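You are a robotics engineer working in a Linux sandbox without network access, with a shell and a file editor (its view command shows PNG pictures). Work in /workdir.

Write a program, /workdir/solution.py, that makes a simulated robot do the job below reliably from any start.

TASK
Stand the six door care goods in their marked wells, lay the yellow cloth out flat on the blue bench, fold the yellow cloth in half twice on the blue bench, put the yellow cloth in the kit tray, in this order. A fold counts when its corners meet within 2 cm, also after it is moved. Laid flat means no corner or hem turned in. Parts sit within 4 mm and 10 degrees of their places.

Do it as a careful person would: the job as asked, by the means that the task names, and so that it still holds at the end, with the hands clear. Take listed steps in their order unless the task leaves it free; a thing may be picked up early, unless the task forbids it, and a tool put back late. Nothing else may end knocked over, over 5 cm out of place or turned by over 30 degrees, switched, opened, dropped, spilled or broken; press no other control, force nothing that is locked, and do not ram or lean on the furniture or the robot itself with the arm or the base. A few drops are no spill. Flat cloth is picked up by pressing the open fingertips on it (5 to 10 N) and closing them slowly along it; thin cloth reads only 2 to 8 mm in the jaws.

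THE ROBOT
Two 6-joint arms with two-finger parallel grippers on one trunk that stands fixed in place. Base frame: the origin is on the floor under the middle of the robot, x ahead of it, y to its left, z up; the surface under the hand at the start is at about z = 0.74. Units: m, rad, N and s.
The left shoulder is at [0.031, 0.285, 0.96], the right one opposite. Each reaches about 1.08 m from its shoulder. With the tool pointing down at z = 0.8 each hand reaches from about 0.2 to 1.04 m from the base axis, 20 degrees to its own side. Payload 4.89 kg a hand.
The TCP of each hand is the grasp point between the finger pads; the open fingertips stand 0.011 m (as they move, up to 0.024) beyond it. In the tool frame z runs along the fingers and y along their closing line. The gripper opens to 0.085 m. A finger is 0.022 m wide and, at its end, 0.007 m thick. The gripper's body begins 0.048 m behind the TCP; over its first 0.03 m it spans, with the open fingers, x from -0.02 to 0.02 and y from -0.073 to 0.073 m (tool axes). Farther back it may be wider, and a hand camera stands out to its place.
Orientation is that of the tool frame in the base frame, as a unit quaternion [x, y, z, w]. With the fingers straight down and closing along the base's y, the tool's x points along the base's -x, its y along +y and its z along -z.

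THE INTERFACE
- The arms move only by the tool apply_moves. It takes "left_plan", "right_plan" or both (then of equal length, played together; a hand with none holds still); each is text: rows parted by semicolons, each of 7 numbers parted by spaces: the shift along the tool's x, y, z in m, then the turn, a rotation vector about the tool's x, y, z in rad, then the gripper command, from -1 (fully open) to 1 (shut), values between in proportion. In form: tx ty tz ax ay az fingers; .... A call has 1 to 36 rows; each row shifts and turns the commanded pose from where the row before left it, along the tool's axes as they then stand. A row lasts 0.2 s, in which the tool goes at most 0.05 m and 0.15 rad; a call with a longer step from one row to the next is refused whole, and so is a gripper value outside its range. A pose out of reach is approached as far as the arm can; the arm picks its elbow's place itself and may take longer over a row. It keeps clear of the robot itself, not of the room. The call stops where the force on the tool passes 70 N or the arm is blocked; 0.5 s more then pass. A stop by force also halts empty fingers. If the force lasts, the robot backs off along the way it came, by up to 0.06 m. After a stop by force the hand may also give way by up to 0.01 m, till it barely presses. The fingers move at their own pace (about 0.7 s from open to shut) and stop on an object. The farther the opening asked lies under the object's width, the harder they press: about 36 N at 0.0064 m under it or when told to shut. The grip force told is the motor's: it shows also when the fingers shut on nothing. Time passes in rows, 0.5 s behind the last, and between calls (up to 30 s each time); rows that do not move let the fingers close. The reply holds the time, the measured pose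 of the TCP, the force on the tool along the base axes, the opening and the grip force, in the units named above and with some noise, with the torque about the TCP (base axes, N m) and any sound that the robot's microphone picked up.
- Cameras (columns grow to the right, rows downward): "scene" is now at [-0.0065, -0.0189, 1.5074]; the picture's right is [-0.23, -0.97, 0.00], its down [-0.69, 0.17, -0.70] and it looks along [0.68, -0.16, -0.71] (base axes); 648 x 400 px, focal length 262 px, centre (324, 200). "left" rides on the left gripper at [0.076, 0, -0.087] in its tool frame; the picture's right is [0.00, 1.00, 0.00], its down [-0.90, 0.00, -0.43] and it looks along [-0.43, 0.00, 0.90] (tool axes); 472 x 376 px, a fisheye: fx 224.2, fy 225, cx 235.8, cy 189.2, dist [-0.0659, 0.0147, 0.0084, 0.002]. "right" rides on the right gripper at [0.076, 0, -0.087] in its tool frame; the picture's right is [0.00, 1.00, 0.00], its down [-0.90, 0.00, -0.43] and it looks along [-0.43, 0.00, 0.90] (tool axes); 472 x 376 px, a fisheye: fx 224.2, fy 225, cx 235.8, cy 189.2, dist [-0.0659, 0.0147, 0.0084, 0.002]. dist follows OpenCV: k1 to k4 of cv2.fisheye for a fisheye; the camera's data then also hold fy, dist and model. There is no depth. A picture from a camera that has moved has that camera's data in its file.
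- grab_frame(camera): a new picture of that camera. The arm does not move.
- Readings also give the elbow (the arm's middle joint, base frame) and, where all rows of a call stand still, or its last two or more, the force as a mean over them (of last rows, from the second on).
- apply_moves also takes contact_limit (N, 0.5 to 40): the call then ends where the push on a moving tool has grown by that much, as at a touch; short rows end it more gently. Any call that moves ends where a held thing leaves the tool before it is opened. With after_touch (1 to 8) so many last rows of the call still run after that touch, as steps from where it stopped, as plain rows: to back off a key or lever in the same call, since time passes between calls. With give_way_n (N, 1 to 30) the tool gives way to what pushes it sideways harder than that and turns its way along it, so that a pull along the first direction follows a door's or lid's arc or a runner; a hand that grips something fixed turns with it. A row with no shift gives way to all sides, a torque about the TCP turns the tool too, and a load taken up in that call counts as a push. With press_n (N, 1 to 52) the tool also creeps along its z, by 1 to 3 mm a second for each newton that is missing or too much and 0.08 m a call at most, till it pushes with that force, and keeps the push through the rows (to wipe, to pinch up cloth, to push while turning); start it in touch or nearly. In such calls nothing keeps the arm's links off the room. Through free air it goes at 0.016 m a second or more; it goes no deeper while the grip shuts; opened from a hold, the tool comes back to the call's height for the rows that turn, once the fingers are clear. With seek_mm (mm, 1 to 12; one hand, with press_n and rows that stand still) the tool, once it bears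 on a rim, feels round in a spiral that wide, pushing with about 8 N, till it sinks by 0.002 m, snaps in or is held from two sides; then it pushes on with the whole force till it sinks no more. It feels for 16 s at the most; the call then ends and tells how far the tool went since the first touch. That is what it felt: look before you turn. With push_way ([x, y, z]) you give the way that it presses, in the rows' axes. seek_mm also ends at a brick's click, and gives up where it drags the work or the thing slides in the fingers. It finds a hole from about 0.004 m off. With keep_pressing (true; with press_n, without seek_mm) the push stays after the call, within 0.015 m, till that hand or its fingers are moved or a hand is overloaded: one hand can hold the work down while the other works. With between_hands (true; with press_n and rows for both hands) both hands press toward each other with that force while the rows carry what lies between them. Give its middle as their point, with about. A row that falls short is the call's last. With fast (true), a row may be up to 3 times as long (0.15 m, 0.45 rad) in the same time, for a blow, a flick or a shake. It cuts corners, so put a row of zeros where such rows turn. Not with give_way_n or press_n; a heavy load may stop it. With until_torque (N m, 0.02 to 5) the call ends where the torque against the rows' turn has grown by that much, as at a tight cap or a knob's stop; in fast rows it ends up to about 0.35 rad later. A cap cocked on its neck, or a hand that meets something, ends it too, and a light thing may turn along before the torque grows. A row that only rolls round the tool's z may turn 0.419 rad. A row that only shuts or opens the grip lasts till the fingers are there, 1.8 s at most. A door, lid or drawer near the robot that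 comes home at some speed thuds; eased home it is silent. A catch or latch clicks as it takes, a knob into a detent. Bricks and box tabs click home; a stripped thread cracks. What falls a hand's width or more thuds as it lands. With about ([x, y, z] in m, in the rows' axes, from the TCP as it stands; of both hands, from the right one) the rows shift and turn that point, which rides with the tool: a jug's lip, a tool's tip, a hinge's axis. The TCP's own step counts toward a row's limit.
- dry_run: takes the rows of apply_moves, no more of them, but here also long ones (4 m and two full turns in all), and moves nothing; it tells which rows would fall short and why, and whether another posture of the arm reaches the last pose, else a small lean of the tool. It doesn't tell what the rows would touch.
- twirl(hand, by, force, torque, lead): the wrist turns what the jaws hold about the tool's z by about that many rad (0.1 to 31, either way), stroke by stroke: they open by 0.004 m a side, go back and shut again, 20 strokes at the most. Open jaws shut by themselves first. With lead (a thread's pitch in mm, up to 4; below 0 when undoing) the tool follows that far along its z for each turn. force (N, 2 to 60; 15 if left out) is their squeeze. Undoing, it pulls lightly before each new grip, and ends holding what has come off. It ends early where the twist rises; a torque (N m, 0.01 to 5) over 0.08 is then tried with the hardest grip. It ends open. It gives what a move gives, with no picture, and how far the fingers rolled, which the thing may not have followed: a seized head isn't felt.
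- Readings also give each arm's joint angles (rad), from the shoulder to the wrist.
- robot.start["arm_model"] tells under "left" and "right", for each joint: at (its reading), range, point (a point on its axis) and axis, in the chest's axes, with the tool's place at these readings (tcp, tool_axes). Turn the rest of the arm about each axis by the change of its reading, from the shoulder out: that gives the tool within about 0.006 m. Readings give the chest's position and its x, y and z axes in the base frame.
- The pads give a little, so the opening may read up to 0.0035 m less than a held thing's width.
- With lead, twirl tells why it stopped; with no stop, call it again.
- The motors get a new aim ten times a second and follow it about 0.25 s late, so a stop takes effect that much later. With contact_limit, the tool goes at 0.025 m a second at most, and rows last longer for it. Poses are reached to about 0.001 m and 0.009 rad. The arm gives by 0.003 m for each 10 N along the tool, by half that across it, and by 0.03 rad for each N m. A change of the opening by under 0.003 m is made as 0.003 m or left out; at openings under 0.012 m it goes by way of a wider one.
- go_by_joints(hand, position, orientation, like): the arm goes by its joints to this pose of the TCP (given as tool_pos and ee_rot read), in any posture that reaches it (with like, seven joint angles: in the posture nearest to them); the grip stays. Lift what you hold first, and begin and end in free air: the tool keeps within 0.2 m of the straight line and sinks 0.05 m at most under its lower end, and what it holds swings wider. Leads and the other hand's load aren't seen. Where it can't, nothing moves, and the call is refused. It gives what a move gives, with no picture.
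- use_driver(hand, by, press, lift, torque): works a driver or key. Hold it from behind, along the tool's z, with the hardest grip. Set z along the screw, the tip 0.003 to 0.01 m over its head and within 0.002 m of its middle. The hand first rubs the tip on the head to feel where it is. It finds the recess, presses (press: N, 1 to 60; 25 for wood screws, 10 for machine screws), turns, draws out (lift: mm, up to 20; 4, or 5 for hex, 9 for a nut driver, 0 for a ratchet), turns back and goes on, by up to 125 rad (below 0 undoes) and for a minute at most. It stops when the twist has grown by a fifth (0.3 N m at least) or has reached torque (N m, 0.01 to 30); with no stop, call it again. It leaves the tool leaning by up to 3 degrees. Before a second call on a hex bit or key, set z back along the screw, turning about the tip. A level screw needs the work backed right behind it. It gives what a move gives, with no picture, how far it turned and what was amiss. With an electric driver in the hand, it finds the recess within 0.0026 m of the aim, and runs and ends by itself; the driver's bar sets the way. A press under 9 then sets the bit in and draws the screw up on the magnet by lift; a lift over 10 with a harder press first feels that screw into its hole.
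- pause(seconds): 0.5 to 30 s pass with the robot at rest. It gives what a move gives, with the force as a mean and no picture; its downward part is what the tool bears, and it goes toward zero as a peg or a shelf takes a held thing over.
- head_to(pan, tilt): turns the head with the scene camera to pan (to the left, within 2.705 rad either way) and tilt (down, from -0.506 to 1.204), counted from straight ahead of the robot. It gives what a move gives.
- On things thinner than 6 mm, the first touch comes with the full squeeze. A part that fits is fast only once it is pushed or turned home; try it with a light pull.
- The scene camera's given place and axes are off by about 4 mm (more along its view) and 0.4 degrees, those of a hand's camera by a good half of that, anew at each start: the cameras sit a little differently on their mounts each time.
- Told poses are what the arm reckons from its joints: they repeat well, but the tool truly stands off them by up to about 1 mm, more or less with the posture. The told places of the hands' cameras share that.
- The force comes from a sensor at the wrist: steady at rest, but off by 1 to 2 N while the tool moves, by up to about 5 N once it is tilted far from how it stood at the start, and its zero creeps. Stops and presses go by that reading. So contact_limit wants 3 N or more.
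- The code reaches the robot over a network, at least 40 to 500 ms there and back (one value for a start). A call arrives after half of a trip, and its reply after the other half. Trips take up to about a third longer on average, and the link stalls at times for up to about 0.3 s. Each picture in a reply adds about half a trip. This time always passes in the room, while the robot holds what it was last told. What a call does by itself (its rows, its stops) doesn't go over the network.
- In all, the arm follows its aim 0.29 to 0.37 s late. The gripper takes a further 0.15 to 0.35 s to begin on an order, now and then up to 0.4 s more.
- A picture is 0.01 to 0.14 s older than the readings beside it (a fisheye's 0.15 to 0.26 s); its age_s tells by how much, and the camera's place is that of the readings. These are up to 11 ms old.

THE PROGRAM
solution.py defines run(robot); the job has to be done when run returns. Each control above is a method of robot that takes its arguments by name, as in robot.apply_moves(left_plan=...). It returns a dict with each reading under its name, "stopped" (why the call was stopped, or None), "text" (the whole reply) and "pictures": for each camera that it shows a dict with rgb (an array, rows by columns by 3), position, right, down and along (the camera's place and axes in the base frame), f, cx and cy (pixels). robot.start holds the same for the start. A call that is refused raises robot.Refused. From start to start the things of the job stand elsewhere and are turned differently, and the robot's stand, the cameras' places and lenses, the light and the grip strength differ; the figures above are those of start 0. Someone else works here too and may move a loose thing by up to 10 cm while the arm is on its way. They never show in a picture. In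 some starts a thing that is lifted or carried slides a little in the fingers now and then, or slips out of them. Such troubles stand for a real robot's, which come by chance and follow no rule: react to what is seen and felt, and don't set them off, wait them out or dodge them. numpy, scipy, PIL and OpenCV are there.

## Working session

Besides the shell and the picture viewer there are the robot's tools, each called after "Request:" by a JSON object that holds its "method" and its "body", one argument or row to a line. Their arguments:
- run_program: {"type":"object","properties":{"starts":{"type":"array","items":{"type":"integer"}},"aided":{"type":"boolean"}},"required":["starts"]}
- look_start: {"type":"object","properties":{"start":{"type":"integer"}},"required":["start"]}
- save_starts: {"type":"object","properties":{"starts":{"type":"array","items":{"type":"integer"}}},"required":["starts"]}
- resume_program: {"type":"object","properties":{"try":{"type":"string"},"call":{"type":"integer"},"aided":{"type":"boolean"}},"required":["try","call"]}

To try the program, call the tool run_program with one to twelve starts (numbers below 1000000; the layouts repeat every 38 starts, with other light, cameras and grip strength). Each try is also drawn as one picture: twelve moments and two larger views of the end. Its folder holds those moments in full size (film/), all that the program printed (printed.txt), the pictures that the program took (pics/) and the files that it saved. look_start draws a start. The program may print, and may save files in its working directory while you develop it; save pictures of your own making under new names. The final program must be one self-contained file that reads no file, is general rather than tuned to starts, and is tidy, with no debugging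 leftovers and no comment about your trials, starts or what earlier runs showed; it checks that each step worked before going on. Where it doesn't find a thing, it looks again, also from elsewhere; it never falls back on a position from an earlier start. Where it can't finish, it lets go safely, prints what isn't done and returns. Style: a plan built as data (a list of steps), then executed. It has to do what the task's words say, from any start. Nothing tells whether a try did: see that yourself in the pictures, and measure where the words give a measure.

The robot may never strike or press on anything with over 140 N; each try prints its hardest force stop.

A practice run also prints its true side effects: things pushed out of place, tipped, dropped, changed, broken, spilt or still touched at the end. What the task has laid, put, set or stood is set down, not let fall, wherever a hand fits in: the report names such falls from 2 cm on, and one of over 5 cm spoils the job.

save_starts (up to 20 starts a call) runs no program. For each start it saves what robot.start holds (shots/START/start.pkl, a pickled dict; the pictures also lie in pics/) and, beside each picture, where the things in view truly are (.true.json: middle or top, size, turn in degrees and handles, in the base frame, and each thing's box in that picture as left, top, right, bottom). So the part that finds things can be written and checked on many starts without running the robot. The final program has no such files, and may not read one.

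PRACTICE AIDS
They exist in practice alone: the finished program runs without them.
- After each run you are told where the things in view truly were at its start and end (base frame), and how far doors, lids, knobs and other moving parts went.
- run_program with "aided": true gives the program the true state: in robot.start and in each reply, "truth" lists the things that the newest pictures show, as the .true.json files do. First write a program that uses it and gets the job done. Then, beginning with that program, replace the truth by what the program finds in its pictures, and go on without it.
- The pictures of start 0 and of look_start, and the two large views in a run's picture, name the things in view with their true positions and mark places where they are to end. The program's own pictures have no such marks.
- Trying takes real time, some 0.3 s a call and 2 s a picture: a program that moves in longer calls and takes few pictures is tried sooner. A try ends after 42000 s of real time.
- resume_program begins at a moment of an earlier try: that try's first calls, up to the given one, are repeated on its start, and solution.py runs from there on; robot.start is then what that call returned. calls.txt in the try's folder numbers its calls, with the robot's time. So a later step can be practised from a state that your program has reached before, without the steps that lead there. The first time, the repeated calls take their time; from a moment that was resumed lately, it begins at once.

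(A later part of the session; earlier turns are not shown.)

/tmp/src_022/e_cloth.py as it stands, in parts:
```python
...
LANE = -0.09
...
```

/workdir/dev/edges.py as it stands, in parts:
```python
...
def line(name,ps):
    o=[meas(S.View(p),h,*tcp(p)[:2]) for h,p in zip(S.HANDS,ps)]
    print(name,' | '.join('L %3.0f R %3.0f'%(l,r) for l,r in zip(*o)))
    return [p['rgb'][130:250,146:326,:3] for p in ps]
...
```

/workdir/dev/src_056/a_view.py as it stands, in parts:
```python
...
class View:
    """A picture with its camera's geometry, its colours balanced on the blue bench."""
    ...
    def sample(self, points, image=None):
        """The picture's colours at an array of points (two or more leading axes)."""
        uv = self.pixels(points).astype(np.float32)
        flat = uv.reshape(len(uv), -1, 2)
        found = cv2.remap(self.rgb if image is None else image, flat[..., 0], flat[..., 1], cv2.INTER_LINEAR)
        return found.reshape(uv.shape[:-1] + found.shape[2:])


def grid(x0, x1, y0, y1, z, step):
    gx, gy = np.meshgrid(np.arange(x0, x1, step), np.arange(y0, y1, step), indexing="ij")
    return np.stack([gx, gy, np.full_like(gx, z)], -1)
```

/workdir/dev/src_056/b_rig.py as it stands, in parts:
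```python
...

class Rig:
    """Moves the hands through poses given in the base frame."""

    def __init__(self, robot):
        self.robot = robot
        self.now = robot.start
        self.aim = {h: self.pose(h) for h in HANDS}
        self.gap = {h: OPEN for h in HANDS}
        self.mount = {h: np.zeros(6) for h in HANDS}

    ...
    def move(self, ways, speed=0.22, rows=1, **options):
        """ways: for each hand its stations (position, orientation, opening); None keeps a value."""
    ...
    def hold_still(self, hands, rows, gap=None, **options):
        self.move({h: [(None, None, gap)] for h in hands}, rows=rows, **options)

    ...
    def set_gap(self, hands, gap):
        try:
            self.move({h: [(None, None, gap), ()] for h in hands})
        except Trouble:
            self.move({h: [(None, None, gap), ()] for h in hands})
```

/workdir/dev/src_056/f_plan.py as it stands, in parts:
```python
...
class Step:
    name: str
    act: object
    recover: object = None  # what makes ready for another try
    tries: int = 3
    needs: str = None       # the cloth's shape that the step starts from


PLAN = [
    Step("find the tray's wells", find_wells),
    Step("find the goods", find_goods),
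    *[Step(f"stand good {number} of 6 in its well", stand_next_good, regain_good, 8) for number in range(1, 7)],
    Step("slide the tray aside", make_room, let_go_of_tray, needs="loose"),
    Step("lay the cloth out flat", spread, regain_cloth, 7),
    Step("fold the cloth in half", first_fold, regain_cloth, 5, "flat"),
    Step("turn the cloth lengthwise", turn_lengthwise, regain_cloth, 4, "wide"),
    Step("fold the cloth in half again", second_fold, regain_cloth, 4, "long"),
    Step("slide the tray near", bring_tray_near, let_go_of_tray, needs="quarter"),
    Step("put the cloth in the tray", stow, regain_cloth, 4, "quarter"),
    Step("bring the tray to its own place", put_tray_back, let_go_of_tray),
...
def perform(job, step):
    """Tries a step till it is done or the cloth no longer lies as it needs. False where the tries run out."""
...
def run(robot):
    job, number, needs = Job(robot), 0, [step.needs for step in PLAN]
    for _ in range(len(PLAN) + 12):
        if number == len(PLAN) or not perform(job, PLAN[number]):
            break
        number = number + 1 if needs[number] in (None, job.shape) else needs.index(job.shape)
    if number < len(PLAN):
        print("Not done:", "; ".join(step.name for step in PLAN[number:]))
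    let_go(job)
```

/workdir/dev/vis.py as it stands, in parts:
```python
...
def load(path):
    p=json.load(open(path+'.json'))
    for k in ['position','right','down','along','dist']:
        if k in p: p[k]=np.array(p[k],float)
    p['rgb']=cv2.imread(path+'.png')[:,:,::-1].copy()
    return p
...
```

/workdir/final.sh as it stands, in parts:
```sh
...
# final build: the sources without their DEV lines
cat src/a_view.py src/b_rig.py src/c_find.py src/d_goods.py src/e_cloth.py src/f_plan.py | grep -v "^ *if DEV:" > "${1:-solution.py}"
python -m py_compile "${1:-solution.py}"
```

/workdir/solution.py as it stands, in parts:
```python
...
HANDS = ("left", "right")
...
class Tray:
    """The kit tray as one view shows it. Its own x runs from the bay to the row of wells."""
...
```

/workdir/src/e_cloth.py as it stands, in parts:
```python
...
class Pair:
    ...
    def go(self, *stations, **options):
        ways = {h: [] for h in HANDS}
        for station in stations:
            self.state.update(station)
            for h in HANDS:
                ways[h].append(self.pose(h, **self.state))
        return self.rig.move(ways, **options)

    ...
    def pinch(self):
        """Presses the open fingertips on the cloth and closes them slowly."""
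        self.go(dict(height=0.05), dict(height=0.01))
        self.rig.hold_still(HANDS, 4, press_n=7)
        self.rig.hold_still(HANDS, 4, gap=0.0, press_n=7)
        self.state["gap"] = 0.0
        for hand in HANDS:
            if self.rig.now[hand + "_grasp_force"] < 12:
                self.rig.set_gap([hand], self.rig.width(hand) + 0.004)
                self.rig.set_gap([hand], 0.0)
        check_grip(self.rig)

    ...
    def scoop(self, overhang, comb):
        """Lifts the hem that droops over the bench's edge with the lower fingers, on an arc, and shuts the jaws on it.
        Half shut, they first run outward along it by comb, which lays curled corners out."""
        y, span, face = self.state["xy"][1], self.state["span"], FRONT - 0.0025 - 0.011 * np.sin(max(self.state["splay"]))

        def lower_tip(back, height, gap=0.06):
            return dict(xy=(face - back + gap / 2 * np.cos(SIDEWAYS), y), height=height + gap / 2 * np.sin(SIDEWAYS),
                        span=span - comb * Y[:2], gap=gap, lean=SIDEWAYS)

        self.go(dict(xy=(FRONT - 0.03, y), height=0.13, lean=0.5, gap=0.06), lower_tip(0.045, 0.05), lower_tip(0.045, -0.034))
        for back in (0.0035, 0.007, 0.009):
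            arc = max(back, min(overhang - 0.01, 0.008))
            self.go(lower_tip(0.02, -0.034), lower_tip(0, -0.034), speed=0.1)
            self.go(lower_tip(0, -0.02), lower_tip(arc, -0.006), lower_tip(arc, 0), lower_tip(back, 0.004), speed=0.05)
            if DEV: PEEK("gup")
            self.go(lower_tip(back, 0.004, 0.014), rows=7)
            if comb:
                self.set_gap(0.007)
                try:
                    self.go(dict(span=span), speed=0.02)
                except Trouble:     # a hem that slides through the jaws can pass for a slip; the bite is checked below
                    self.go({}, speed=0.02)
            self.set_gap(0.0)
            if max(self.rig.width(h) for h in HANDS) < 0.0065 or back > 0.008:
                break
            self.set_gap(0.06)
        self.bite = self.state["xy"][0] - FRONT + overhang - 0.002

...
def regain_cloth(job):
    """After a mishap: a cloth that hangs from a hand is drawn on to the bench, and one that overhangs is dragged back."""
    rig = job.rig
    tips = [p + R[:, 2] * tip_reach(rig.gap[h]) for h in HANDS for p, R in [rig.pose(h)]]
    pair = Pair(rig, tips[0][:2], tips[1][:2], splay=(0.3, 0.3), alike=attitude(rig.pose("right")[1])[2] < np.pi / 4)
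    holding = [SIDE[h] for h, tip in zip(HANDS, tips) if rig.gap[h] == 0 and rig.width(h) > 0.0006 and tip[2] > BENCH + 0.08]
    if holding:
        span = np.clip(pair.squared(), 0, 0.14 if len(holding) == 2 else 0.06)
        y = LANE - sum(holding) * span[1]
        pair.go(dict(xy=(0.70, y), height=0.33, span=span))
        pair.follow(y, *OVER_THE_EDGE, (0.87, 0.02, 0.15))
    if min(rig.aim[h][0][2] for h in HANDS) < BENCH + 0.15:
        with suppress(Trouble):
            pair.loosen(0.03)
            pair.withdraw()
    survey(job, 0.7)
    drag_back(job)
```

```bash
cd /workdir; python - <<'E'
def edit(p,pairs):
    s=open(p).read()
    for a,b in pairs:
        assert s.count(a)==1,a
        s=s.replace(a,b)
    open(p,'w').write(s)
edit('src/b_rig.py',[('''        try:
            self.move({h: [(None, None, gap), ()] for h in hands})
        except Trouble:
            self.move({h: [(None, None, gap), ()] for h in hands})
''','''        finish(self.move, {h: [(None, None, gap), ()] for h in hands})
'''),
('''class Rig:
''','''def finish(move, *aims, **options):
    """A move of jaws without a firm hold, taken up again if it is stopped: what slides in them can pass for a slip."""
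    try:
        move(*aims, **options)
    except Trouble:
        move(*aims, **options)


class Rig:
''')])
edit('src/e_cloth.py',[('''                try:
                    self.go(dict(span=span), speed=0.02)
                except Trouble:     # a hem that slides through the jaws can pass for a slip; the bite is checked below
                    self.go({}, speed=0.02)
''','''                finish(self.go, dict(span=span), speed=0.02)
'''),
('''        self.rig.hold_still(HANDS, 4, gap=0.0, press_n=7)
''','''        finish(self.rig.hold_still, HANDS, 4, gap=0.0, press_n=7)
'''),
('''        y = LANE - sum(holding) * span[1]
''','''        y = max(LANE - sum(holding) * span[1], job.tray.middle[1] + Tray.HALF[1] + 0.06 + span[1])
''')])
edit('src/f_plan.py',[('''    needs: str = None       # the cloth's shape that the step starts from
''','''    needs: str = None       # the cloth's shape that the step starts from
    respread: bool = False  # whether the cloth is spread and folded anew where the tries run out
'''),
('''regain_cloth, 4, "wide"),''','''regain_cloth, 4, "wide", respread=True),'''),
('''regain_cloth, 4, "long"),''','''regain_cloth, 4, "long", respread=True),'''),
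('''regain_cloth, 4, "quarter"),''','''regain_cloth, 4, "quarter", respread=True),'''),
('''        if number == len(PLAN) or not perform(job, PLAN[number]):
            break
        number = number + 1 if needs[number] in (None, job.shape) else needs.index(job.shape)
''','''        if not perform(job, PLAN[number]):
            if not PLAN[number].respread:
                break
            job.shape = "loose"
        number = number + 1 if needs[number] in (None, job.shape) else needs.index(job.shape)
        if number == len(PLAN):
            break
''')])
E
./final.sh; grep -n "DEV\|KNOWN\|tag(\|PEEK\|FORCE" solution.py; awk 'length>135{print FILENAME": "FNR": "length}' solution.py; python -m pyflakes solution.py 2>&1 | head; sed -n '/^def perform/,$p' solution.py; sed -n '/^def take_near_edge/,/^def hang/p' solution.py; wc -l solution.py
```

```text
python3.13: No module named pyflakes
def perform(job, step):
    """Tries a step till it is done or the cloth no longer lies as it needs. False where the tries run out."""
    for job.attempt in range(step.tries):
        try:
            if job.attempt and step.recover:
                step.recover(job)
            if step.needs in (None, job.shape):
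                step.act(job)
            return True
        except MISHAPS as trouble:
            print(f"{step.name}: {trouble}")
    with suppress(*MISHAPS):
        if step.recover:
            step.recover(job)
    return False


def let_go(job):
    """Puts down a good that is still held and lifts both hands clear."""
    with suppress(Trouble):
        if job.held is not None and holds_good(job):
            set_down(job)
    for hand in HANDS:
        with suppress(Trouble):
            job.rig.rise(hand, TRAVEL)


def run(robot):
    job, number, needs = Job(robot), 0, [step.needs for step in PLAN]
    for _ in range(len(PLAN) + 12):
        if not perform(job, PLAN[number]):
            if not PLAN[number].respread:
                break
            job.shape = "loose"
        number = number + 1 if needs[number] in (None, job.shape) else needs.index(job.shape)
        if number == len(PLAN):
            break
    if number < len(PLAN):
        print("Not done:", "; ".join(step.name for step in PLAN[number:]))
    let_go(job)
def take_near_edge(job, overhang, layers=1, alike=False):
    """Drags the near edge out over the bench's front edge and takes it there by its ends."""
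    left, right = job.cloth.near_corners()
    overhang += 0.003 * (job.attempt % 3)
    half, line = np.linalg.norm(left - right) / 2, unit(left - right)
    middle, most = (left + right) / 2 - across(line) * (overhang + 0.016), min(half - 0.05, 0.06)
    offsets = [s * (half - job.cloth.inset(middle + s * half * line, -s * line, most)) for s in (1, -1)]
    pair = Pair(job.rig, *on_bench([middle + offset * line for offset in offsets], 0.01), splay=splay_for(half - 0.018))
    goal = np.array([FRONT + 0.014, np.clip(middle[1], lane_for(half) - 0.015, lane_for(half) + 0.015)])
    pair.drag(*[goal + offset * Y[:2] for offset in offsets])
    pair.state.update(xy=goal, span=(half - 0.015) * Y[:2], alike=alike)
    pair.scoop(overhang, 0.014 * (layers == 1 and half > 0.12))
    check_grip(job.rig, FULL_BITE[layers])
    return pair


def hang(pair, y):
1480 solution.py
```

```bash
cd /workdir; cp -r src dev/src_059; ls runs | grep -E "start(18[1-9]|19[0-9]|20[0-7])$"
```

```text
(no output)
```

Request:
{"method": "run_program", "body": {
  "starts": [181,182,183,184,185,186,187,188,189,190,191,192],
  "aided": false
}}

```text
start 181: the program ran to its end; ended at 897 s after 487 calls; force stops 0; side effects: none; picture: runs/059_start181/film.png
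truly, at the start (base frame, m): white wax stick middle [0.841, 0.135, 0.767], turned 16.0 degrees; beige wax stick middle [0.706, 0.336, 0.767], turned 126.0 degrees; red wax stick middle [0.631, 0.176, 0.767], turned 38.0 degrees; brown wax stick middle [0.823, 0.179, 0.767], turned 74.0 degrees; door oil bottle middle [0.757, 0.336, 0.78], turned 58.0 degrees; green wax tin middle [0.739, 0.447, 0.757], turned 16.0 degrees; yellow cloth middle [0.908, -0.026, 0.756], its own corners [[0.823, 0.031, 0.741], [0.81, -0.055, 0.758], [1.006, -0.06, 0.741], [0.957, 0.07, 0.741]], 29% lying open; blue bench top [0.84, -0.08, 0.74], turned -90.0 degrees; kit tray top [0.762, -0.33, 0.746], turned -90.0 degrees; kit tray middle [0.795, -0.33, 0.755], turned -90.0 degrees; care kit leaflet middle [0.983, 0.298, 0.873], turned -93.0 degrees
truly, at the end (base frame, m): white wax stick middle [0.902, -0.237, 0.773], turned 7.0 degrees; beige wax stick middle [0.902, -0.268, 0.773], turned 137.0 degrees; red wax stick middle [0.902, -0.299, 0.773], turned 40.0 degrees; brown wax stick middle [0.902, -0.33, 0.773], turned 77.0 degrees; door oil bottle middle [0.902, -0.367, 0.786], turned 59.0 degrees; green wax tin middle [0.899, -0.415, 0.763], turned 8.0 degrees; yellow cloth middle [0.756, -0.331, 0.749], its own corners [[0.685, -0.402, 0.749], [0.69, -0.404, 0.747], [0.687, -0.403, 0.747], [0.687, -0.402, 0.748]], 27% lying open; blue bench top [0.84, -0.08, 0.74], turned -90.0 degrees; kit tray top [0.762, -0.33, 0.746], turned -90.0 degrees; kit tray middle [0.795, -0.33, 0.755], turned -90.0 degrees; care kit leaflet middle [0.983, 0.298, 0.873], turned -93.0 degrees
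stand good 2 of 6 in its well: the brown wax stick has left the jaws
stand good 4 of 6 in its well: stopped in row 7 (right hand): the held thing left the tool; the commanded pose is now the measured one

start 182: the program ran to its end; ended at 1020 s after 493 calls; force stops 0; side effects: none; picture: runs/059_start182/film.png
truly, at the start (base frame, m): white wax stick middle [0.647, 0.289, 0.767], turned -142.0 degrees; beige wax stick middle [0.722, 0.237, 0.767], turned -95.0 degrees; red wax stick middle [0.846, 0.13, 0.767], turned 133.0 degrees; brown wax stick middle [0.735, 0.33, 0.767], turned -127.0 degrees; door oil bottle middle [0.814, 0.353, 0.78], turned -24.0 degrees; green wax tin middle [0.748, 0.168, 0.757], turned 39.0 degrees; yellow cloth middle [0.853, -0.015, 0.758], its own corners [[0.768, 0.047, 0.741], [0.752, -0.029, 0.75], [0.935, -0.063, 0.741], [0.898, 0.08, 0.748]], 30% lying open; blue bench top [0.84, -0.08, 0.74], turned -90.0 degrees; kit tray top [0.762, -0.33, 0.746], turned -90.0 degrees; kit tray middle [0.795, -0.33, 0.755], turned -90.0 degrees
truly, at the end (base frame, m): white wax stick middle [0.903, -0.236, 0.773], turned -139.0 degrees; beige wax stick middle [0.903, -0.268, 0.773], turned -102.0 degrees; red wax stick middle [0.903, -0.299, 0.773], turned 131.0 degrees; brown wax stick middle [0.903, -0.33, 0.773], turned -131.0 degrees; door oil bottle middle [0.903, -0.367, 0.786], turned -19.0 degrees; green wax tin middle [0.901, -0.414, 0.763], turned 43.0 degrees; yellow cloth middle [0.758, -0.33, 0.749], its own corners [[0.689, -0.401, 0.749], [0.689, -0.401, 0.747], [0.689, -0.402, 0.748], [0.686, -0.4, 0.748]], 26% lying open; blue bench top [0.84, -0.08, 0.74], turned -90.0 degrees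; kit tray top [0.763, -0.33, 0.746], turned -90.0 degrees; kit tray middle [0.796, -0.33, 0.755], turned -90.0 degrees; care kit leaflet middle [0.979, 0.295, 0.873], turned -90.0 degrees
stand good 5 of 6 in its well: stopped in row 9 (left hand): the held thing left the tool; the commanded pose is now the measured one
stand good 6 of 6 in its well: stopped in row 12 (left hand): the held thing left the tool; the commanded pose is now the measured one

start 183: the program ran to its end; ended at 907 s after 475 calls; force stops 0; side effects: none; picture: runs/059_start183/film.png
truly, at the start (base frame, m): white wax stick middle [0.758, 0.448, 0.767], turned 41.0 degrees; beige wax stick middle [0.775, 0.409, 0.767], turned -103.0 degrees; red wax stick middle [0.719, 0.202, 0.767], turned -3.0 degrees; brown wax stick middle [0.855, 0.272, 0.767], turned -145.0 degrees; door oil bottle middle [0.721, 0.34, 0.78], turned 164.0 degrees; green wax tin middle [0.755, 0.135, 0.757], turned 110.0 degrees; yellow cloth middle [0.811, -0.044, 0.757], its own corners [[0.753, 0.03, 0.741], [0.703, -0.043, 0.749], [0.891, -0.089, 0.741], [0.907, 0.017, 0.741]], 30% lying open; blue bench top [0.84, -0.08, 0.74], turned -90.0 degrees; kit tray top [0.762, -0.33, 0.746], turned -90.0 degrees; kit tray middle [0.795, -0.33, 0.755], turned -90.0 degrees
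truly, at the end (base frame, m): white wax stick middle [0.903, -0.237, 0.773], turned 39.0 degrees; beige wax stick middle [0.903, -0.268, 0.773], turned -104.0 degrees; red wax stick middle [0.903, -0.299, 0.773], turned -5.0 degrees; brown wax stick middle [0.903, -0.33, 0.773], turned -142.0 degrees; door oil bottle middle [0.903, -0.367, 0.786], turned 165.0 degrees; green wax tin middle [0.902, -0.414, 0.763], turned 114.0 degrees; yellow cloth middle [0.758, -0.331, 0.749], its own corners [[0.69, -0.404, 0.749], [0.691, -0.402, 0.747], [0.688, -0.402, 0.747], [0.689, -0.403, 0.748]], 26% lying open; blue bench top [0.84, -0.08, 0.74], turned -90.0 degrees; kit tray top [0.763, -0.33, 0.746], turned -90.0 degrees; kit tray middle [0.796, -0.33, 0.755], turned -90.0 degrees; care kit leaflet middle [0.987, 0.3, 0.873], turned -90.0 degrees

start 184: the program ran to its end; ended at 1223 s after 528 calls; force stops 0; side effects: none; picture: runs/059_start184/film.png
truly, at the start (base frame, m): white wax stick middle [0.787, 0.106, 0.767], turned 51.0 degrees; beige wax stick middle [0.714, 0.165, 0.767], turned 109.0 degrees; red wax stick middle [0.807, 0.215, 0.767], turned 30.0 degrees; brown wax stick middle [0.767, 0.375, 0.767], turned -141.0 degrees; door oil bottle middle [0.706, 0.374, 0.78], turned 59.0 degrees; green wax tin middle [0.69, 0.311, 0.757], turned 65.0 degrees; yellow cloth middle [0.828, -0.05, 0.757], its own corners [[0.759, -0.001, 0.741], [0.727, -0.062, 0.75], [0.915, -0.088, 0.741], [0.836, 0.017, 0.752]], 30% lying open; blue bench top [0.84, -0.08, 0.74], turned -90.0 degrees; kit tray top [0.762, -0.33, 0.746], turned -90.0 degrees; kit tray middle [0.795, -0.33, 0.755], turned -90.0 degrees
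truly, at the end (base frame, m): white wax stick middle [0.902, -0.236, 0.773], turned 50.0 degrees; beige wax stick middle [0.902, -0.267, 0.773], turned 106.0 degrees; red wax stick middle [0.902, -0.298, 0.773], turned 28.0 degrees; brown wax stick middle [0.902, -0.329, 0.773], turned -140.0 degrees; door oil bottle middle [0.901, -0.366, 0.786], turned 63.0 degrees; green wax tin middle [0.899, -0.414, 0.763], turned 62.0 degrees; yellow cloth middle [0.755, -0.333, 0.749], its own corners [[0.682, -0.401, 0.748], [0.686, -0.397, 0.749], [0.687, -0.406, 0.747], [0.687, -0.405, 0.748]], 27% lying open; blue bench top [0.84, -0.08, 0.74], turned -90.0 degrees; kit tray top [0.762, -0.328, 0.746], turned -90.0 degrees; kit tray middle [0.795, -0.329, 0.755], turned -90.0 degrees; care kit leaflet middle [0.966, 0.294, 0.873], turned -85.0 degrees
stand good 6 of 6 in its well: stopped in row 11 (left hand): the held thing left the tool; the commanded pose is now the measured one
lay the cloth out flat: the cloth does not lie flat yet

start 185: the program ran to its end; ended at 1131 s after 530 calls; force stops 0; side effects: none; picture: runs/059_start185/film.png
truly, at the start (base frame, m): white wax stick middle [0.73, 0.447, 0.767], turned 11.0 degrees; beige wax stick middle [0.824, 0.372, 0.767], turned -149.0 degrees; red wax stick middle [0.822, 0.119, 0.767], turned 31.0 degrees; brown wax stick middle [0.79, 0.475, 0.767], turned 110.0 degrees; door oil bottle middle [0.665, 0.318, 0.78], turned -148.0 degrees; green wax tin middle [0.741, 0.211, 0.757], turned -18.0 degrees; yellow cloth middle [0.831, -0.056, 0.757], its own corners [[0.783, 0.01, 0.741], [0.732, -0.042, 0.75], [0.896, -0.121, 0.741], [0.873, 0.027, 0.747]], 29% lying open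; blue bench top [0.84, -0.08, 0.74], turned -90.0 degrees; kit tray top [0.762, -0.33, 0.746], turned -90.0 degrees; kit tray middle [0.795, -0.33, 0.755], turned -90.0 degrees
truly, at the end (base frame, m): white wax stick middle [0.902, -0.236, 0.773], turned -178.0 degrees; beige wax stick middle [0.902, -0.267, 0.773], turned -148.0 degrees; red wax stick middle [0.902, -0.298, 0.773], turned 28.0 degrees; brown wax stick middle [0.902, -0.329, 0.773], turned 119.0 degrees; door oil bottle middle [0.902, -0.366, 0.786], turned -147.0 degrees; green wax tin middle [0.9, -0.413, 0.763], turned -21.0 degrees; yellow cloth middle [0.757, -0.329, 0.749], its own corners [[0.687, -0.401, 0.75], [0.688, -0.399, 0.747], [0.687, -0.401, 0.748], [0.686, -0.398, 0.749]], 26% lying open; blue bench top [0.84, -0.08, 0.74], turned -90.0 degrees; kit tray top [0.762, -0.329, 0.746], turned -90.0 degrees; kit tray middle [0.795, -0.329, 0.755], turned -90.0 degrees; care kit leaflet middle [0.98, 0.295, 0.873], turned -92.0 degrees
stand good 1 of 6 in its well: the green wax tin is not in the jaws
stand good 5 of 6 in its well: stopped in row 3 (left hand): the held thing left the tool; the commanded pose is now the measured one
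stand good 5 of 6 in its well: stopped in row 17 (left hand): the held thing left the tool; the commanded pose is now the measured one
stand good 6 of 6 in its well: stopped in row 16 (left hand): the held thing left the tool; the commanded pose is now the measured one

start 186: the program ran to its end; ended at 841 s after 453 calls; force stops 0; side effects: none; picture: runs/059_start186/film.png
truly, at the start (base frame, m): white wax stick middle [0.85, 0.197, 0.767], turned -69.0 degrees; beige wax stick middle [0.775, 0.277, 0.767], turned -51.0 degrees; red wax stick middle [0.781, 0.346, 0.767], turned 54.0 degrees; brown wax stick middle [0.834, 0.407, 0.767], turned -148.0 degrees; door oil bottle middle [0.793, 0.48, 0.78], turned -118.0 degrees; green wax tin middle [0.7, 0.231, 0.757], turned 163.0 degrees; yellow cloth middle [0.838, -0.032, 0.758], its own corners [[0.741, 0.013, 0.746], [0.749, -0.064, 0.756], [0.927, -0.053, 0.741], [0.854, 0.054, 0.741]], 27% lying open; blue bench top [0.84, -0.08, 0.74], turned -90.0 degrees; kit tray top [0.762, -0.33, 0.746], turned -90.0 degrees; kit tray middle [0.795, -0.33, 0.755], turned -90.0 degrees
truly, at the end (base frame, m): white wax stick middle [0.903, -0.238, 0.773], turned -73.0 degrees; beige wax stick middle [0.903, -0.269, 0.773], turned -51.0 degrees; red wax stick middle [0.903, -0.3, 0.773], turned 53.0 degrees; brown wax stick middle [0.903, -0.33, 0.773], turned -156.0 degrees; door oil bottle middle [0.903, -0.368, 0.786], turned -118.0 degrees; green wax tin middle [0.9, -0.415, 0.763], turned 161.0 degrees; yellow cloth middle [0.758, -0.333, 0.749], its own corners [[0.687, -0.406, 0.749], [0.689, -0.401, 0.747], [0.687, -0.402, 0.748], [0.688, -0.404, 0.748]], 25%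 lying open; blue bench top [0.84, -0.08, 0.74], turned -90.0 degrees; kit tray top [0.763, -0.33, 0.746], turned -90.0 degrees; kit tray middle [0.796, -0.33, 0.755], turned -90.0 degrees; care kit leaflet middle [0.987, 0.3, 0.873], turned -90.0 degrees

start 187: the program ran to its end; ended at 809 s after 439 calls; force stops 0; side effects: none; picture: runs/059_start187/film.png
truly, at the start (base frame, m): white wax stick middle [0.712, 0.469, 0.767], turned 112.0 degrees; beige wax stick middle [0.78, 0.204, 0.767], turned -93.0 degrees; red wax stick middle [0.819, 0.075, 0.767], turned 139.0 degrees; brown wax stick middle [0.731, 0.119, 0.767], turned 148.0 degrees; door oil bottle middle [0.759, 0.304, 0.78], turned 51.0 degrees; green wax tin middle [0.637, 0.419, 0.757], turned -95.0 degrees; yellow cloth middle [0.864, -0.074, 0.758], its own corners [[0.802, 0.013, 0.75], [0.772, -0.054, 0.757], [0.934, -0.142, 0.741], [0.921, -0.013, 0.745]], 28% lying open; blue bench top [0.84, -0.08, 0.74], turned -90.0 degrees; kit tray top [0.762, -0.33, 0.746], turned -90.0 degrees; care kit leaflet middle [0.959, 0.293, 0.873], turned -92.0 degrees; kit tray middle [0.795, -0.33, 0.755], turned -90.0 degrees
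truly, at the end (base frame, m): white wax stick middle [0.902, -0.238, 0.773], turned 116.0 degrees; beige wax stick middle [0.902, -0.269, 0.773], turned -96.0 degrees; red wax stick middle [0.902, -0.3, 0.773], turned 137.0 degrees; brown wax stick middle [0.902, -0.331, 0.773], turned 148.0 degrees; door oil bottle middle [0.901, -0.368, 0.786], turned 50.0 degrees; green wax tin middle [0.899, -0.415, 0.763], turned -99.0 degrees; yellow cloth middle [0.756, -0.332, 0.749], its own corners [[0.688, -0.403, 0.749], [0.688, -0.402, 0.747], [0.688, -0.403, 0.748], [0.686, -0.402, 0.748]], 27% lying open; blue bench top [0.84, -0.08, 0.74], turned -90.0 degrees; kit tray top [0.762, -0.33, 0.746], turned -90.0 degrees; kit tray middle [0.795, -0.33, 0.755], turned -90.0 degrees; care kit leaflet middle [0.959, 0.293, 0.873], turned -92.0 degrees

start 188: the program ran to its end; ended at 994 s after 461 calls; force stops 0; side effects: none; picture: runs/059_start188/film.png
truly, at the start (base frame, m): white wax stick middle [0.725, 0.39, 0.767], turned 84.0 degrees; beige wax stick middle [0.661, 0.415, 0.767], turned -130.0 degrees; red wax stick middle [0.844, 0.344, 0.767], turned -139.0 degrees; brown wax stick middle [0.7, 0.229, 0.767], turned -139.0 degrees; door oil bottle middle [0.786, 0.442, 0.78], turned 154.0 degrees; green wax tin middle [0.768, 0.329, 0.757], turned -34.0 degrees; yellow cloth middle [0.875, -0.027, 0.755], its own corners [[0.805, 0.032, 0.741], [0.779, -0.057, 0.75], [0.972, -0.076, 0.741], [0.909, 0.049, 0.742]], 29% lying open; blue bench top [0.84, -0.08, 0.74], turned -90.0 degrees; kit tray top [0.762, -0.33, 0.746], turned -90.0 degrees; kit tray middle [0.795, -0.33, 0.755], turned -90.0 degrees
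truly, at the end (base frame, m): white wax stick middle [0.904, -0.239, 0.773], turned 76.0 degrees; beige wax stick middle [0.903, -0.27, 0.773], turned -129.0 degrees; red wax stick middle [0.903, -0.301, 0.773], turned -139.0 degrees; brown wax stick middle [0.903, -0.332, 0.773], turned -134.0 degrees; door oil bottle middle [0.902, -0.369, 0.786], turned 156.0 degrees; green wax tin middle [0.9, -0.416, 0.763], turned -32.0 degrees; yellow cloth middle [0.756, -0.33, 0.749], its own corners [[0.685, -0.402, 0.748], [0.687, -0.4, 0.747], [0.688, -0.401, 0.747], [0.684, -0.399, 0.747]], 27% lying open; blue bench top [0.84, -0.08, 0.74], turned -90.0 degrees; kit tray top [0.763, -0.331, 0.746], turned -91.0 degrees; kit tray middle [0.796, -0.331, 0.755], turned -91.0 degrees; care kit leaflet middle [0.987, 0.3, 0.873], turned -90.0 degrees

start 189: the program ran to its end; ended at 818 s after 453 calls; force stops 0; side effects: none; picture: runs/059_start189/film.png
truly, at the start (base frame, m): white wax stick middle [0.754, 0.414, 0.767], turned 34.0 degrees; beige wax stick middle [0.794, 0.299, 0.767], turned 69.0 degrees; red wax stick middle [0.662, 0.284, 0.767], turned 88.0 degrees; brown wax stick middle [0.698, 0.463, 0.767], turned -149.0 degrees; door oil bottle middle [0.749, 0.137, 0.78], turned -93.0 degrees; green wax tin middle [0.688, 0.228, 0.757], turned 41.0 degrees; yellow cloth middle [0.795, -0.054, 0.756], its own corners [[0.715, 0.006, 0.741], [0.699, -0.073, 0.749], [0.888, -0.096, 0.741], [0.837, 0.044, 0.741]], 28% lying open; blue bench top [0.84, -0.08, 0.74], turned -90.0 degrees; kit tray top [0.762, -0.33, 0.746], turned -90.0 degrees; kit tray middle [0.795, -0.33, 0.755], turned -90.0 degrees; care kit leaflet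 middle [0.959, 0.305, 0.873], turned -92.0 degrees
truly, at the end (base frame, m): white wax stick middle [0.899, -0.236, 0.773], turned 32.0 degrees; beige wax stick middle [0.899, -0.267, 0.773], turned 72.0 degrees; red wax stick middle [0.899, -0.298, 0.773], turned 87.0 degrees; brown wax stick middle [0.899, -0.329, 0.773], turned -151.0 degrees; door oil bottle middle [0.899, -0.366, 0.786], turned -95.0 degrees; green wax tin middle [0.897, -0.413, 0.763], turned 45.0 degrees; yellow cloth middle [0.759, -0.328, 0.749], its own corners [[0.69, -0.404, 0.749], [0.694, -0.4, 0.747], [0.691, -0.401, 0.748], [0.691, -0.401, 0.748]], 26% lying open; blue bench top [0.84, -0.08, 0.74], turned -90.0 degrees; kit tray top [0.759, -0.329, 0.746], turned -90.0 degrees; kit tray middle [0.792, -0.329, 0.755], turned -90.0 degrees; care kit leaflet middle [0.959, 0.305, 0.873], turned -92.0 degrees

start 190: the program ran to its end; ended at 905 s after 476 calls; force stops 0; side effects: none; picture: runs/059_start190/film.png
truly, at the start (base frame, m): white wax stick middle [0.744, 0.108, 0.767], turned 76.0 degrees; beige wax stick middle [0.73, 0.176, 0.767], turned 12.0 degrees; red wax stick middle [0.764, 0.327, 0.767], turned 148.0 degrees; brown wax stick middle [0.705, 0.312, 0.767], turned -165.0 degrees; door oil bottle middle [0.688, 0.37, 0.78], turned -162.0 degrees; green wax tin middle [0.659, 0.184, 0.757], turned -47.0 degrees; yellow cloth middle [0.873, -0.061, 0.756], its own corners [[0.787, -0.008, 0.742], [0.779, -0.093, 0.75], [0.965, -0.078, 0.741], [0.93, 0.037, 0.741]], 27% lying open; blue bench top [0.84, -0.08, 0.74], turned -90.0 degrees; kit tray top [0.762, -0.33, 0.746], turned -90.0 degrees; kit tray middle [0.795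, -0.33, 0.755], turned -90.0 degrees
truly, at the end (base frame, m): white wax stick middle [0.902, -0.239, 0.773], turned 78.0 degrees; beige wax stick middle [0.902, -0.27, 0.773], turned 3.0 degrees; red wax stick middle [0.902, -0.301, 0.773], turned 150.0 degrees; brown wax stick middle [0.901, -0.332, 0.773], turned -173.0 degrees; door oil bottle middle [0.901, -0.369, 0.786], turned -173.0 degrees; green wax tin middle [0.899, -0.416, 0.763], turned 28.0 degrees; yellow cloth middle [0.758, -0.332, 0.749], its own corners [[0.689, -0.406, 0.749], [0.69, -0.401, 0.747], [0.688, -0.401, 0.748], [0.689, -0.404, 0.748]], 25% lying open; blue bench top [0.84, -0.08, 0.74], turned -90.0 degrees; kit tray top [0.761, -0.331, 0.746], turned -90.0 degrees; kit tray middle [0.794, -0.332, 0.755], turned -90.0 degrees; care kit leaflet middle [0.976, 0.297, 0.873], turned -89.0 degrees
stand good 1 of 6 in its well: the green wax tin is no longer where it was
stand good 4 of 6 in its well: stopped in row 26 (right hand): the held thing left the tool; the commanded pose is now the measured one

start 191: the program ran to its end; ended at 865 s after 461 calls; force stops 0; side effects: none; picture: runs/059_start191/film.png
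truly, at the start (base frame, m): white wax stick middle [0.658, 0.097, 0.767], turned 109.0 degrees; beige wax stick middle [0.803, 0.363, 0.767], turned -48.0 degrees; red wax stick middle [0.765, 0.333, 0.767], turned 7.0 degrees; brown wax stick middle [0.771, 0.115, 0.767], turned -96.0 degrees; door oil bottle middle [0.666, 0.402, 0.78], turned 154.0 degrees; green wax tin middle [0.81, 0.231, 0.757], turned 30.0 degrees; yellow cloth middle [0.868, -0.049, 0.76], its own corners [[0.805, -0.012, 0.741], [0.777, -0.068, 0.75], [0.967, -0.059, 0.743], [0.924, 0.031, 0.748]], 24% lying open; blue bench top [0.84, -0.08, 0.74], turned -90.0 degrees; kit tray top [0.762, -0.33, 0.746], turned -90.0 degrees; care kit leaflet middle [0.987, 0.3, 0.873], turned -90.0 degrees; kit tray middle [0.795, -0.33, 0.755], turned -90.0 degrees
truly, at the end (base frame, m): white wax stick middle [0.9, -0.236, 0.773], turned 120.0 degrees; beige wax stick middle [0.901, -0.267, 0.773], turned -61.0 degrees; red wax stick middle [0.9, -0.298, 0.773], turned 5.0 degrees; brown wax stick middle [0.9, -0.329, 0.773], turned -105.0 degrees; door oil bottle middle [0.9, -0.366, 0.786], turned 149.0 degrees; green wax tin middle [0.898, -0.414, 0.763], turned 27.0 degrees; yellow cloth middle [0.757, -0.331, 0.749], its own corners [[0.687, -0.404, 0.749], [0.693, -0.403, 0.747], [0.688, -0.403, 0.748], [0.687, -0.402, 0.748]], 26% lying open; blue bench top [0.84, -0.08, 0.74], turned -90.0 degrees; kit tray top [0.76, -0.329, 0.746], turned -90.0 degrees; kit tray middle [0.793, -0.329, 0.755], turned -90.0 degrees; care kit leaflet middle [0.987, 0.3, 0.873], turned -90.0 degrees
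stand good 2 of 6 in its well: stopped in row 8 (right hand): the held thing left the tool; the commanded pose is now the measured one

start 192: the program ran to its end; ended at 914 s after 473 calls; force stops 0; side effects: none; picture: runs/059_start192/film.png
truly, at the start (base frame, m): white wax stick middle [0.797, 0.241, 0.767], turned -97.0 degrees; beige wax stick middle [0.739, 0.277, 0.767], turned 25.0 degrees; red wax stick middle [0.671, 0.471, 0.767], turned -143.0 degrees; brown wax stick middle [0.745, 0.168, 0.767], turned -6.0 degrees; door oil bottle middle [0.845, 0.196, 0.78], turned -95.0 degrees; green wax tin middle [0.771, 0.426, 0.757], turned 77.0 degrees; yellow cloth middle [0.795, -0.07, 0.755], its own corners [[0.709, -0.049, 0.741], [0.695, -0.118, 0.749], [0.876, -0.065, 0.741], [0.849, 0.037, 0.748]], 32% lying open; blue bench top [0.84, -0.08, 0.74], turned -90.0 degrees; kit tray top [0.762, -0.33, 0.746], turned -90.0 degrees; kit tray middle [0.795, -0.33, 0.755], turned -90.0 degrees
truly, at the end (base frame, m): white wax stick middle [0.901, -0.238, 0.773], turned -102.0 degrees; beige wax stick middle [0.901, -0.27, 0.773], turned 22.0 degrees; red wax stick middle [0.901, -0.3, 0.773], turned -146.0 degrees; brown wax stick middle [0.901, -0.332, 0.773], turned -9.0 degrees; door oil bottle middle [0.901, -0.369, 0.786], turned -95.0 degrees; green wax tin middle [0.899, -0.416, 0.763], turned 80.0 degrees; yellow cloth middle [0.759, -0.334, 0.749], its own corners [[0.691, -0.405, 0.749], [0.689, -0.405, 0.747], [0.687, -0.403, 0.747], [0.691, -0.404, 0.748]], 25% lying open; blue bench top [0.84, -0.08, 0.74], turned -90.0 degrees; kit tray top [0.761, -0.331, 0.746], turned -90.0 degrees; kit tray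 middle [0.794, -0.331, 0.755], turned -90.0 degrees; care kit leaflet middle [0.99, 0.298, 0.873], turned -89.0 degrees
stand good 3 of 6 in its well: stopped in row 18 (right hand): the held thing left the tool; the commanded pose is now the measured one
```

```bash
cd /workdir; export OMP_NUM_THREADS=1; cmp solution.py runs/059_start181/solution.py && echo same; cat dev/verify.py; python dev/verify.py 059 181 182 183 184 185 186 187 188 189 190 191 192; cat runs/059_start*/printed.txt | cut -c1-90
```

```text
same
# verify.py RUN starts... : top views of the flat / folded / stowed cloth from the program's own pictures -> pics/m.png
import sys,glob,json,numpy as np,cv2
sys.path.insert(0,'/workdir'); import solution as S
run=sys.argv[1]; rows=[]
for s in sys.argv[2:]:
    seq=[]
    for f in sorted(glob.glob(f'/workdir/runs/{run}_start{s}/pics/*_right.json'),key=lambda f:int(f.split('/')[-1].split('_')[0])):
        p=json.load(open(f)); z=p['position'][2]
        if abs(p['right'][0]+1)>.02 or not (abs(z-1.117)<.006 or abs(z-1.027)<.004): continue
        p['rgb']=cv2.imread(f[:-4]+'png')[...,::-1]; v=S.View(p)
        try: o=S.Outline(v,.743,least=.08)
        except S.Trouble: continue
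        seq.append((f.split('/')[-1][:3],o.shape(1.5),v,o))
    names=[q[1] for q in seq]; w=max(i for i,n in enumerate(names) if n=='wide')
    pick=[seq[w-1],seq[w],seq[-2],seq[-1]]; ims=[]
    print(s,' '.join(n[:2] for n in names))
    for k,(n,sh,v,o) in enumerate(pick):
        if k<3: print('    ',n,sh,'area %.3f'%o.area,'sides',(o.lengths*1000).round(),'corner lack',(o.blunt*1000).round(),'near x',o.corners[[0,3],0].round(3))
        cx,cy=(o.middle if k<3 else (.795,-.33)); h=.175 if k in(0,1,3) else .12
        im=np.clip(v.sample(S.grid(cx-h,cx+h-1e-6,cy-h,cy+h-1e-6,.743 if k<3 else .755,2*h/235)),0,255).astype(np.uint8)[::-1,::-1,::-1].copy()
        cv2.putText(im,f'{s} {sh if k<3 else "end"}',(3,13),0,.45,(255,255,255),1); ims.append(im[:235,:235])
    rows.append(np.hstack(ims))
if len(rows)%2: rows.append(0*rows[0])
cv2.imwrite('/workdir/pics/m.png',np.vstack([np.hstack(rows[i:i+2]) for i in range(0,len(rows),2)]))
181 lo lo lo fl wi lo qu qu
     412 flat area 0.983 sides [290. 287. 290. 288.] corner lack [4. 3. 1. 3.] near x [0.601 0.6  ]
     451 wide area 0.497 sides [144. 291. 144. 291.] corner lack [1. 4. 2. 2.] near x [0.601 0.6  ]
     501 quarter area 0.260 sides [149. 148. 150. 145.] corner lack [1. 2. 2. 3.] near x [0.597 0.608]
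182 lo lo lo fl wi lo qu qu
     422 flat area 1.013 sides [294. 295. 292. 290.] corner lack [3. 3. 1. 6.] near x [0.597 0.6  ]
     461 wide area 0.511 sides [146. 295. 145. 296.] corner lack [3. 3. 2. 0.] near x [0.599 0.596]
     511 quarter area 0.267 sides [150. 151. 152. 145.] corner lack [0. 1. 3. 3.] near x [0.595 0.595]
183 lo lo lo fl wi lo qu qu
     400 flat area 1.038 sides [297. 297. 297. 296.] corner lack [5. 1. 1. 3.] near x [0.612 0.6  ]
     439 wide area 0.521 sides [149. 299. 146. 298.] corner lack [2. 4. 2. 1.] near x [0.6 0.6]
     489 quarter area 0.275 sides [155. 151. 154. 149.] corner lack [2. 1. 1. 2.] near x [0.598 0.61 ]
184 lo lo lo lo lo lo lo fl wi lo qu qu
     459 flat area 1.015 sides [292. 291. 296. 294.] corner lack [6. 2. 0. 3.] near x [0.609 0.604]
     499 wide area 0.512 sides [145. 296. 148. 296.] corner lack [5. 1. 2. 1.] near x [0.602 0.602]
     548 quarter area 0.266 sides [148. 147. 153. 151.] corner lack [0. 4. 4. 5.] near x [0.615 0.601]
185 lo lo lo fl wi lo qu qu
     460 flat area 1.029 sides [295. 296. 297. 292.] corner lack [2. 2. 1. 3.] near x [0.6   0.599]
     500 wide area 0.519 sides [147. 298. 146. 298.] corner lack [1. 3. 2. 0.] near x [0.599 0.599]
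     549 quarter area 0.274 sides [153. 152. 154. 148.] corner lack [1. 1. 2. 2.] near x [0.599 0.613]
186 lo lo lo fl wi lo qu qu
     376 flat area 1.029 sides [297. 297. 297. 292.] corner lack [6. 2. 0. 4.] near x [0.602 0.602]
     416 wide area 0.520 sides [147. 299. 146. 298.] corner lack [2. 4. 3. 1.] near x [0.6   0.598]
     466 quarter area 0.279 sides [155. 151. 155. 151.] corner lack [3. 1. 2. 1.] near x [0.596 0.611]
187 lo lo lo fl wi lo qu qu
     362 flat area 1.003 sides [291. 292. 293. 289.] corner lack [6. 3. 0. 1.] near x [0.602 0.597]
     402 wide area 0.510 sides [146. 296. 145. 295.] corner lack [4. 4. 3. 0.] near x [0.601 0.598]
     452 quarter area 0.267 sides [150. 149. 152. 147.] corner lack [2. 1. 2. 3.] near x [0.597 0.598]
188 lo lo lo fl wi lo qu qu
     388 flat area 1.018 sides [295. 296. 293. 290.] corner lack [5. 4. 1. 0.] near x [0.606 0.601]
     428 wide area 0.516 sides [146. 298. 147. 298.] corner lack [3. 2. 3. 1.] near x [0.601 0.598]
     478 quarter area 0.273 sides [154. 153. 153. 146.] corner lack [1. 1. 2. 1.] near x [0.598 0.599]
189 lo lo lo fl wi lo qu qu
     376 flat area 1.010 sides [292. 291. 294. 292.] corner lack [3. 2. 1. 4.] near x [0.599 0.593]
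     416 wide area 0.509 sides [145. 296. 146. 294.] corner lack [1. 4. 3. 2.] near x [0.6   0.597]
     466 quarter area 0.267 sides [151. 148. 152. 148.] corner lack [3. 1. 2. 1.] near x [0.593 0.608]
190 lo lo lo lo wi lo qu qu
     401 loose area 0.975 sides [290. 287. 287. 285.] corner lack [4. 3. 0. 2.] near x [0.603 0.604]
     441 wide area 0.491 sides [143. 291. 143. 291.] corner lack [5. 3. 4. 1.] near x [0.607 0.599]
     490 quarter area 0.258 sides [149. 147. 147. 145.] corner lack [2. 1. 2. 2.] near x [0.604 0.601]
191 lo lo lo fl wi lo qu qu
     385 flat area 1.017 sides [293. 293. 296. 293.] corner lack [3. 1. 1. 3.] near x [0.607 0.604]
     425 wide area 0.517 sides [148. 299. 146. 296.] corner lack [1. 4. 2. 1.] near x [0.603 0.602]
     474 quarter area 0.271 sides [153. 151. 153. 147.] corner lack [1. 1. 2. 1.] near x [0.599 0.61 ]
192 lo lo lo fl wi lo qu qu
     398 flat area 0.984 sides [289. 289. 290. 286.] corner lack [6. 3. 0. 3.] near x [0.607 0.602]
     438 wide area 0.498 sides [144. 293. 145. 291.] corner lack [3. 4. 3. 1.] near x [0.602 0.601]
     487 quarter area 0.257 sides [149. 147. 149. 143.] corner lack [1. 1. 2. 2.] near x [0.598 0.611]
stand good 2 of 6 in its well: the brown wax stick has left the jaws
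stand good 4 of 6 in its well: stopped in row 7 (right hand): the held thing left the tool
stand good 5 of 6 in its well: stopped in row 9 (left hand): the held thing left the tool;
stand good 6 of 6 in its well: stopped in row 12 (left hand): the held thing left the tool
stand good 6 of 6 in its well: stopped in row 11 (left hand): the held thing left the tool
lay the cloth out flat: the cloth does not lie flat yet
stand good 1 of 6 in its well: the green wax tin is not in the jaws
stand good 5 of 6 in its well: stopped in row 3 (left hand): the held thing left the tool;
stand good 5 of 6 in its well: stopped in row 17 (left hand): the held thing left the tool
stand good 6 of 6 in its well: stopped in row 16 (left hand): the held thing left the tool
stand good 1 of 6 in its well: the green wax tin is no longer where it was
stand good 4 of 6 in its well: stopped in row 26 (right hand): the held thing left the too
stand good 2 of 6 in its well: stopped in row 8 (right hand): the held thing left the tool
stand good 3 of 6 in its well: stopped in row 18 (right hand): the held thing left the too
```

View /workdir/pics/m.png

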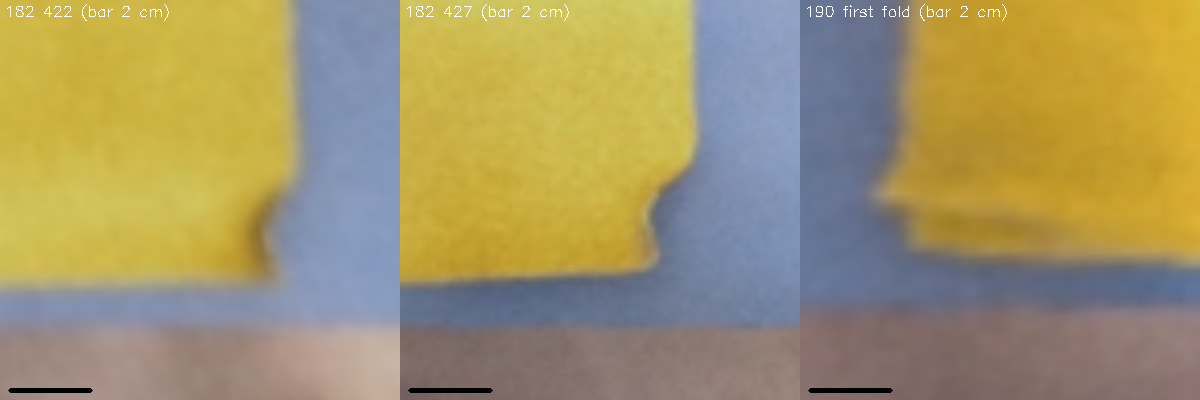

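```bash
cd /workdir; export OMP_NUM_THREADS=1; ls runs/059_start182/pics | grep png | awk -F_ '$1>=420 && $1<=445' | tr '\n' ' '; echo; python - <<'E'
import sys,glob,json,numpy as np,cv2
sys.path.insert(0,'/workdir'); import solution as S
def crop(f,cx,cy,h,label):
    p=json.load(open(f)); p['rgb']=cv2.imread(f[:-4]+'png')[...,::-1]; v=S.View(p)
    im=np.clip(v.sample(S.grid(cx-h,cx+h-1e-6,cy-h,cy+h-1e-6,.742,2*h/400)),0,255).astype(np.uint8)[::-1,::-1,::-1][:400,:400].copy()
    cv2.putText(im,label,(4,16),0,.5,(255,255,255),1); cv2.line(im,(10,390),(10+int(.02/(2*h/400)),390),(0,0,0),3); return im
fs=[f for f in sorted(glob.glob('runs/059_start182/pics/*_right.json')) if 422<=int(f.split('/')[-1][:3])<=432]
ims=[crop(f,.62,-.215,.05,'182 '+f.split('/')[-1][:3]+' (bar 2 cm)') for f in fs[:3]]
ims.append(crop('runs/059_start190/pics/441_right.json',.62,.035,.05,'190 first fold (bar 2 cm)'))
cv2.imwrite('pics/m.png',np.hstack(ims))
E
cat runs/059_start182/printed.txt | cut -c1-80
```

```text
422_right.png 425_left.png 427_right.png 445_left.png 
stand good 5 of 6 in its well: stopped in row 9 (left hand): the held thing left
stand good 6 of 6 in its well: stopped in row 12 (left hand): the held thing lef
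```

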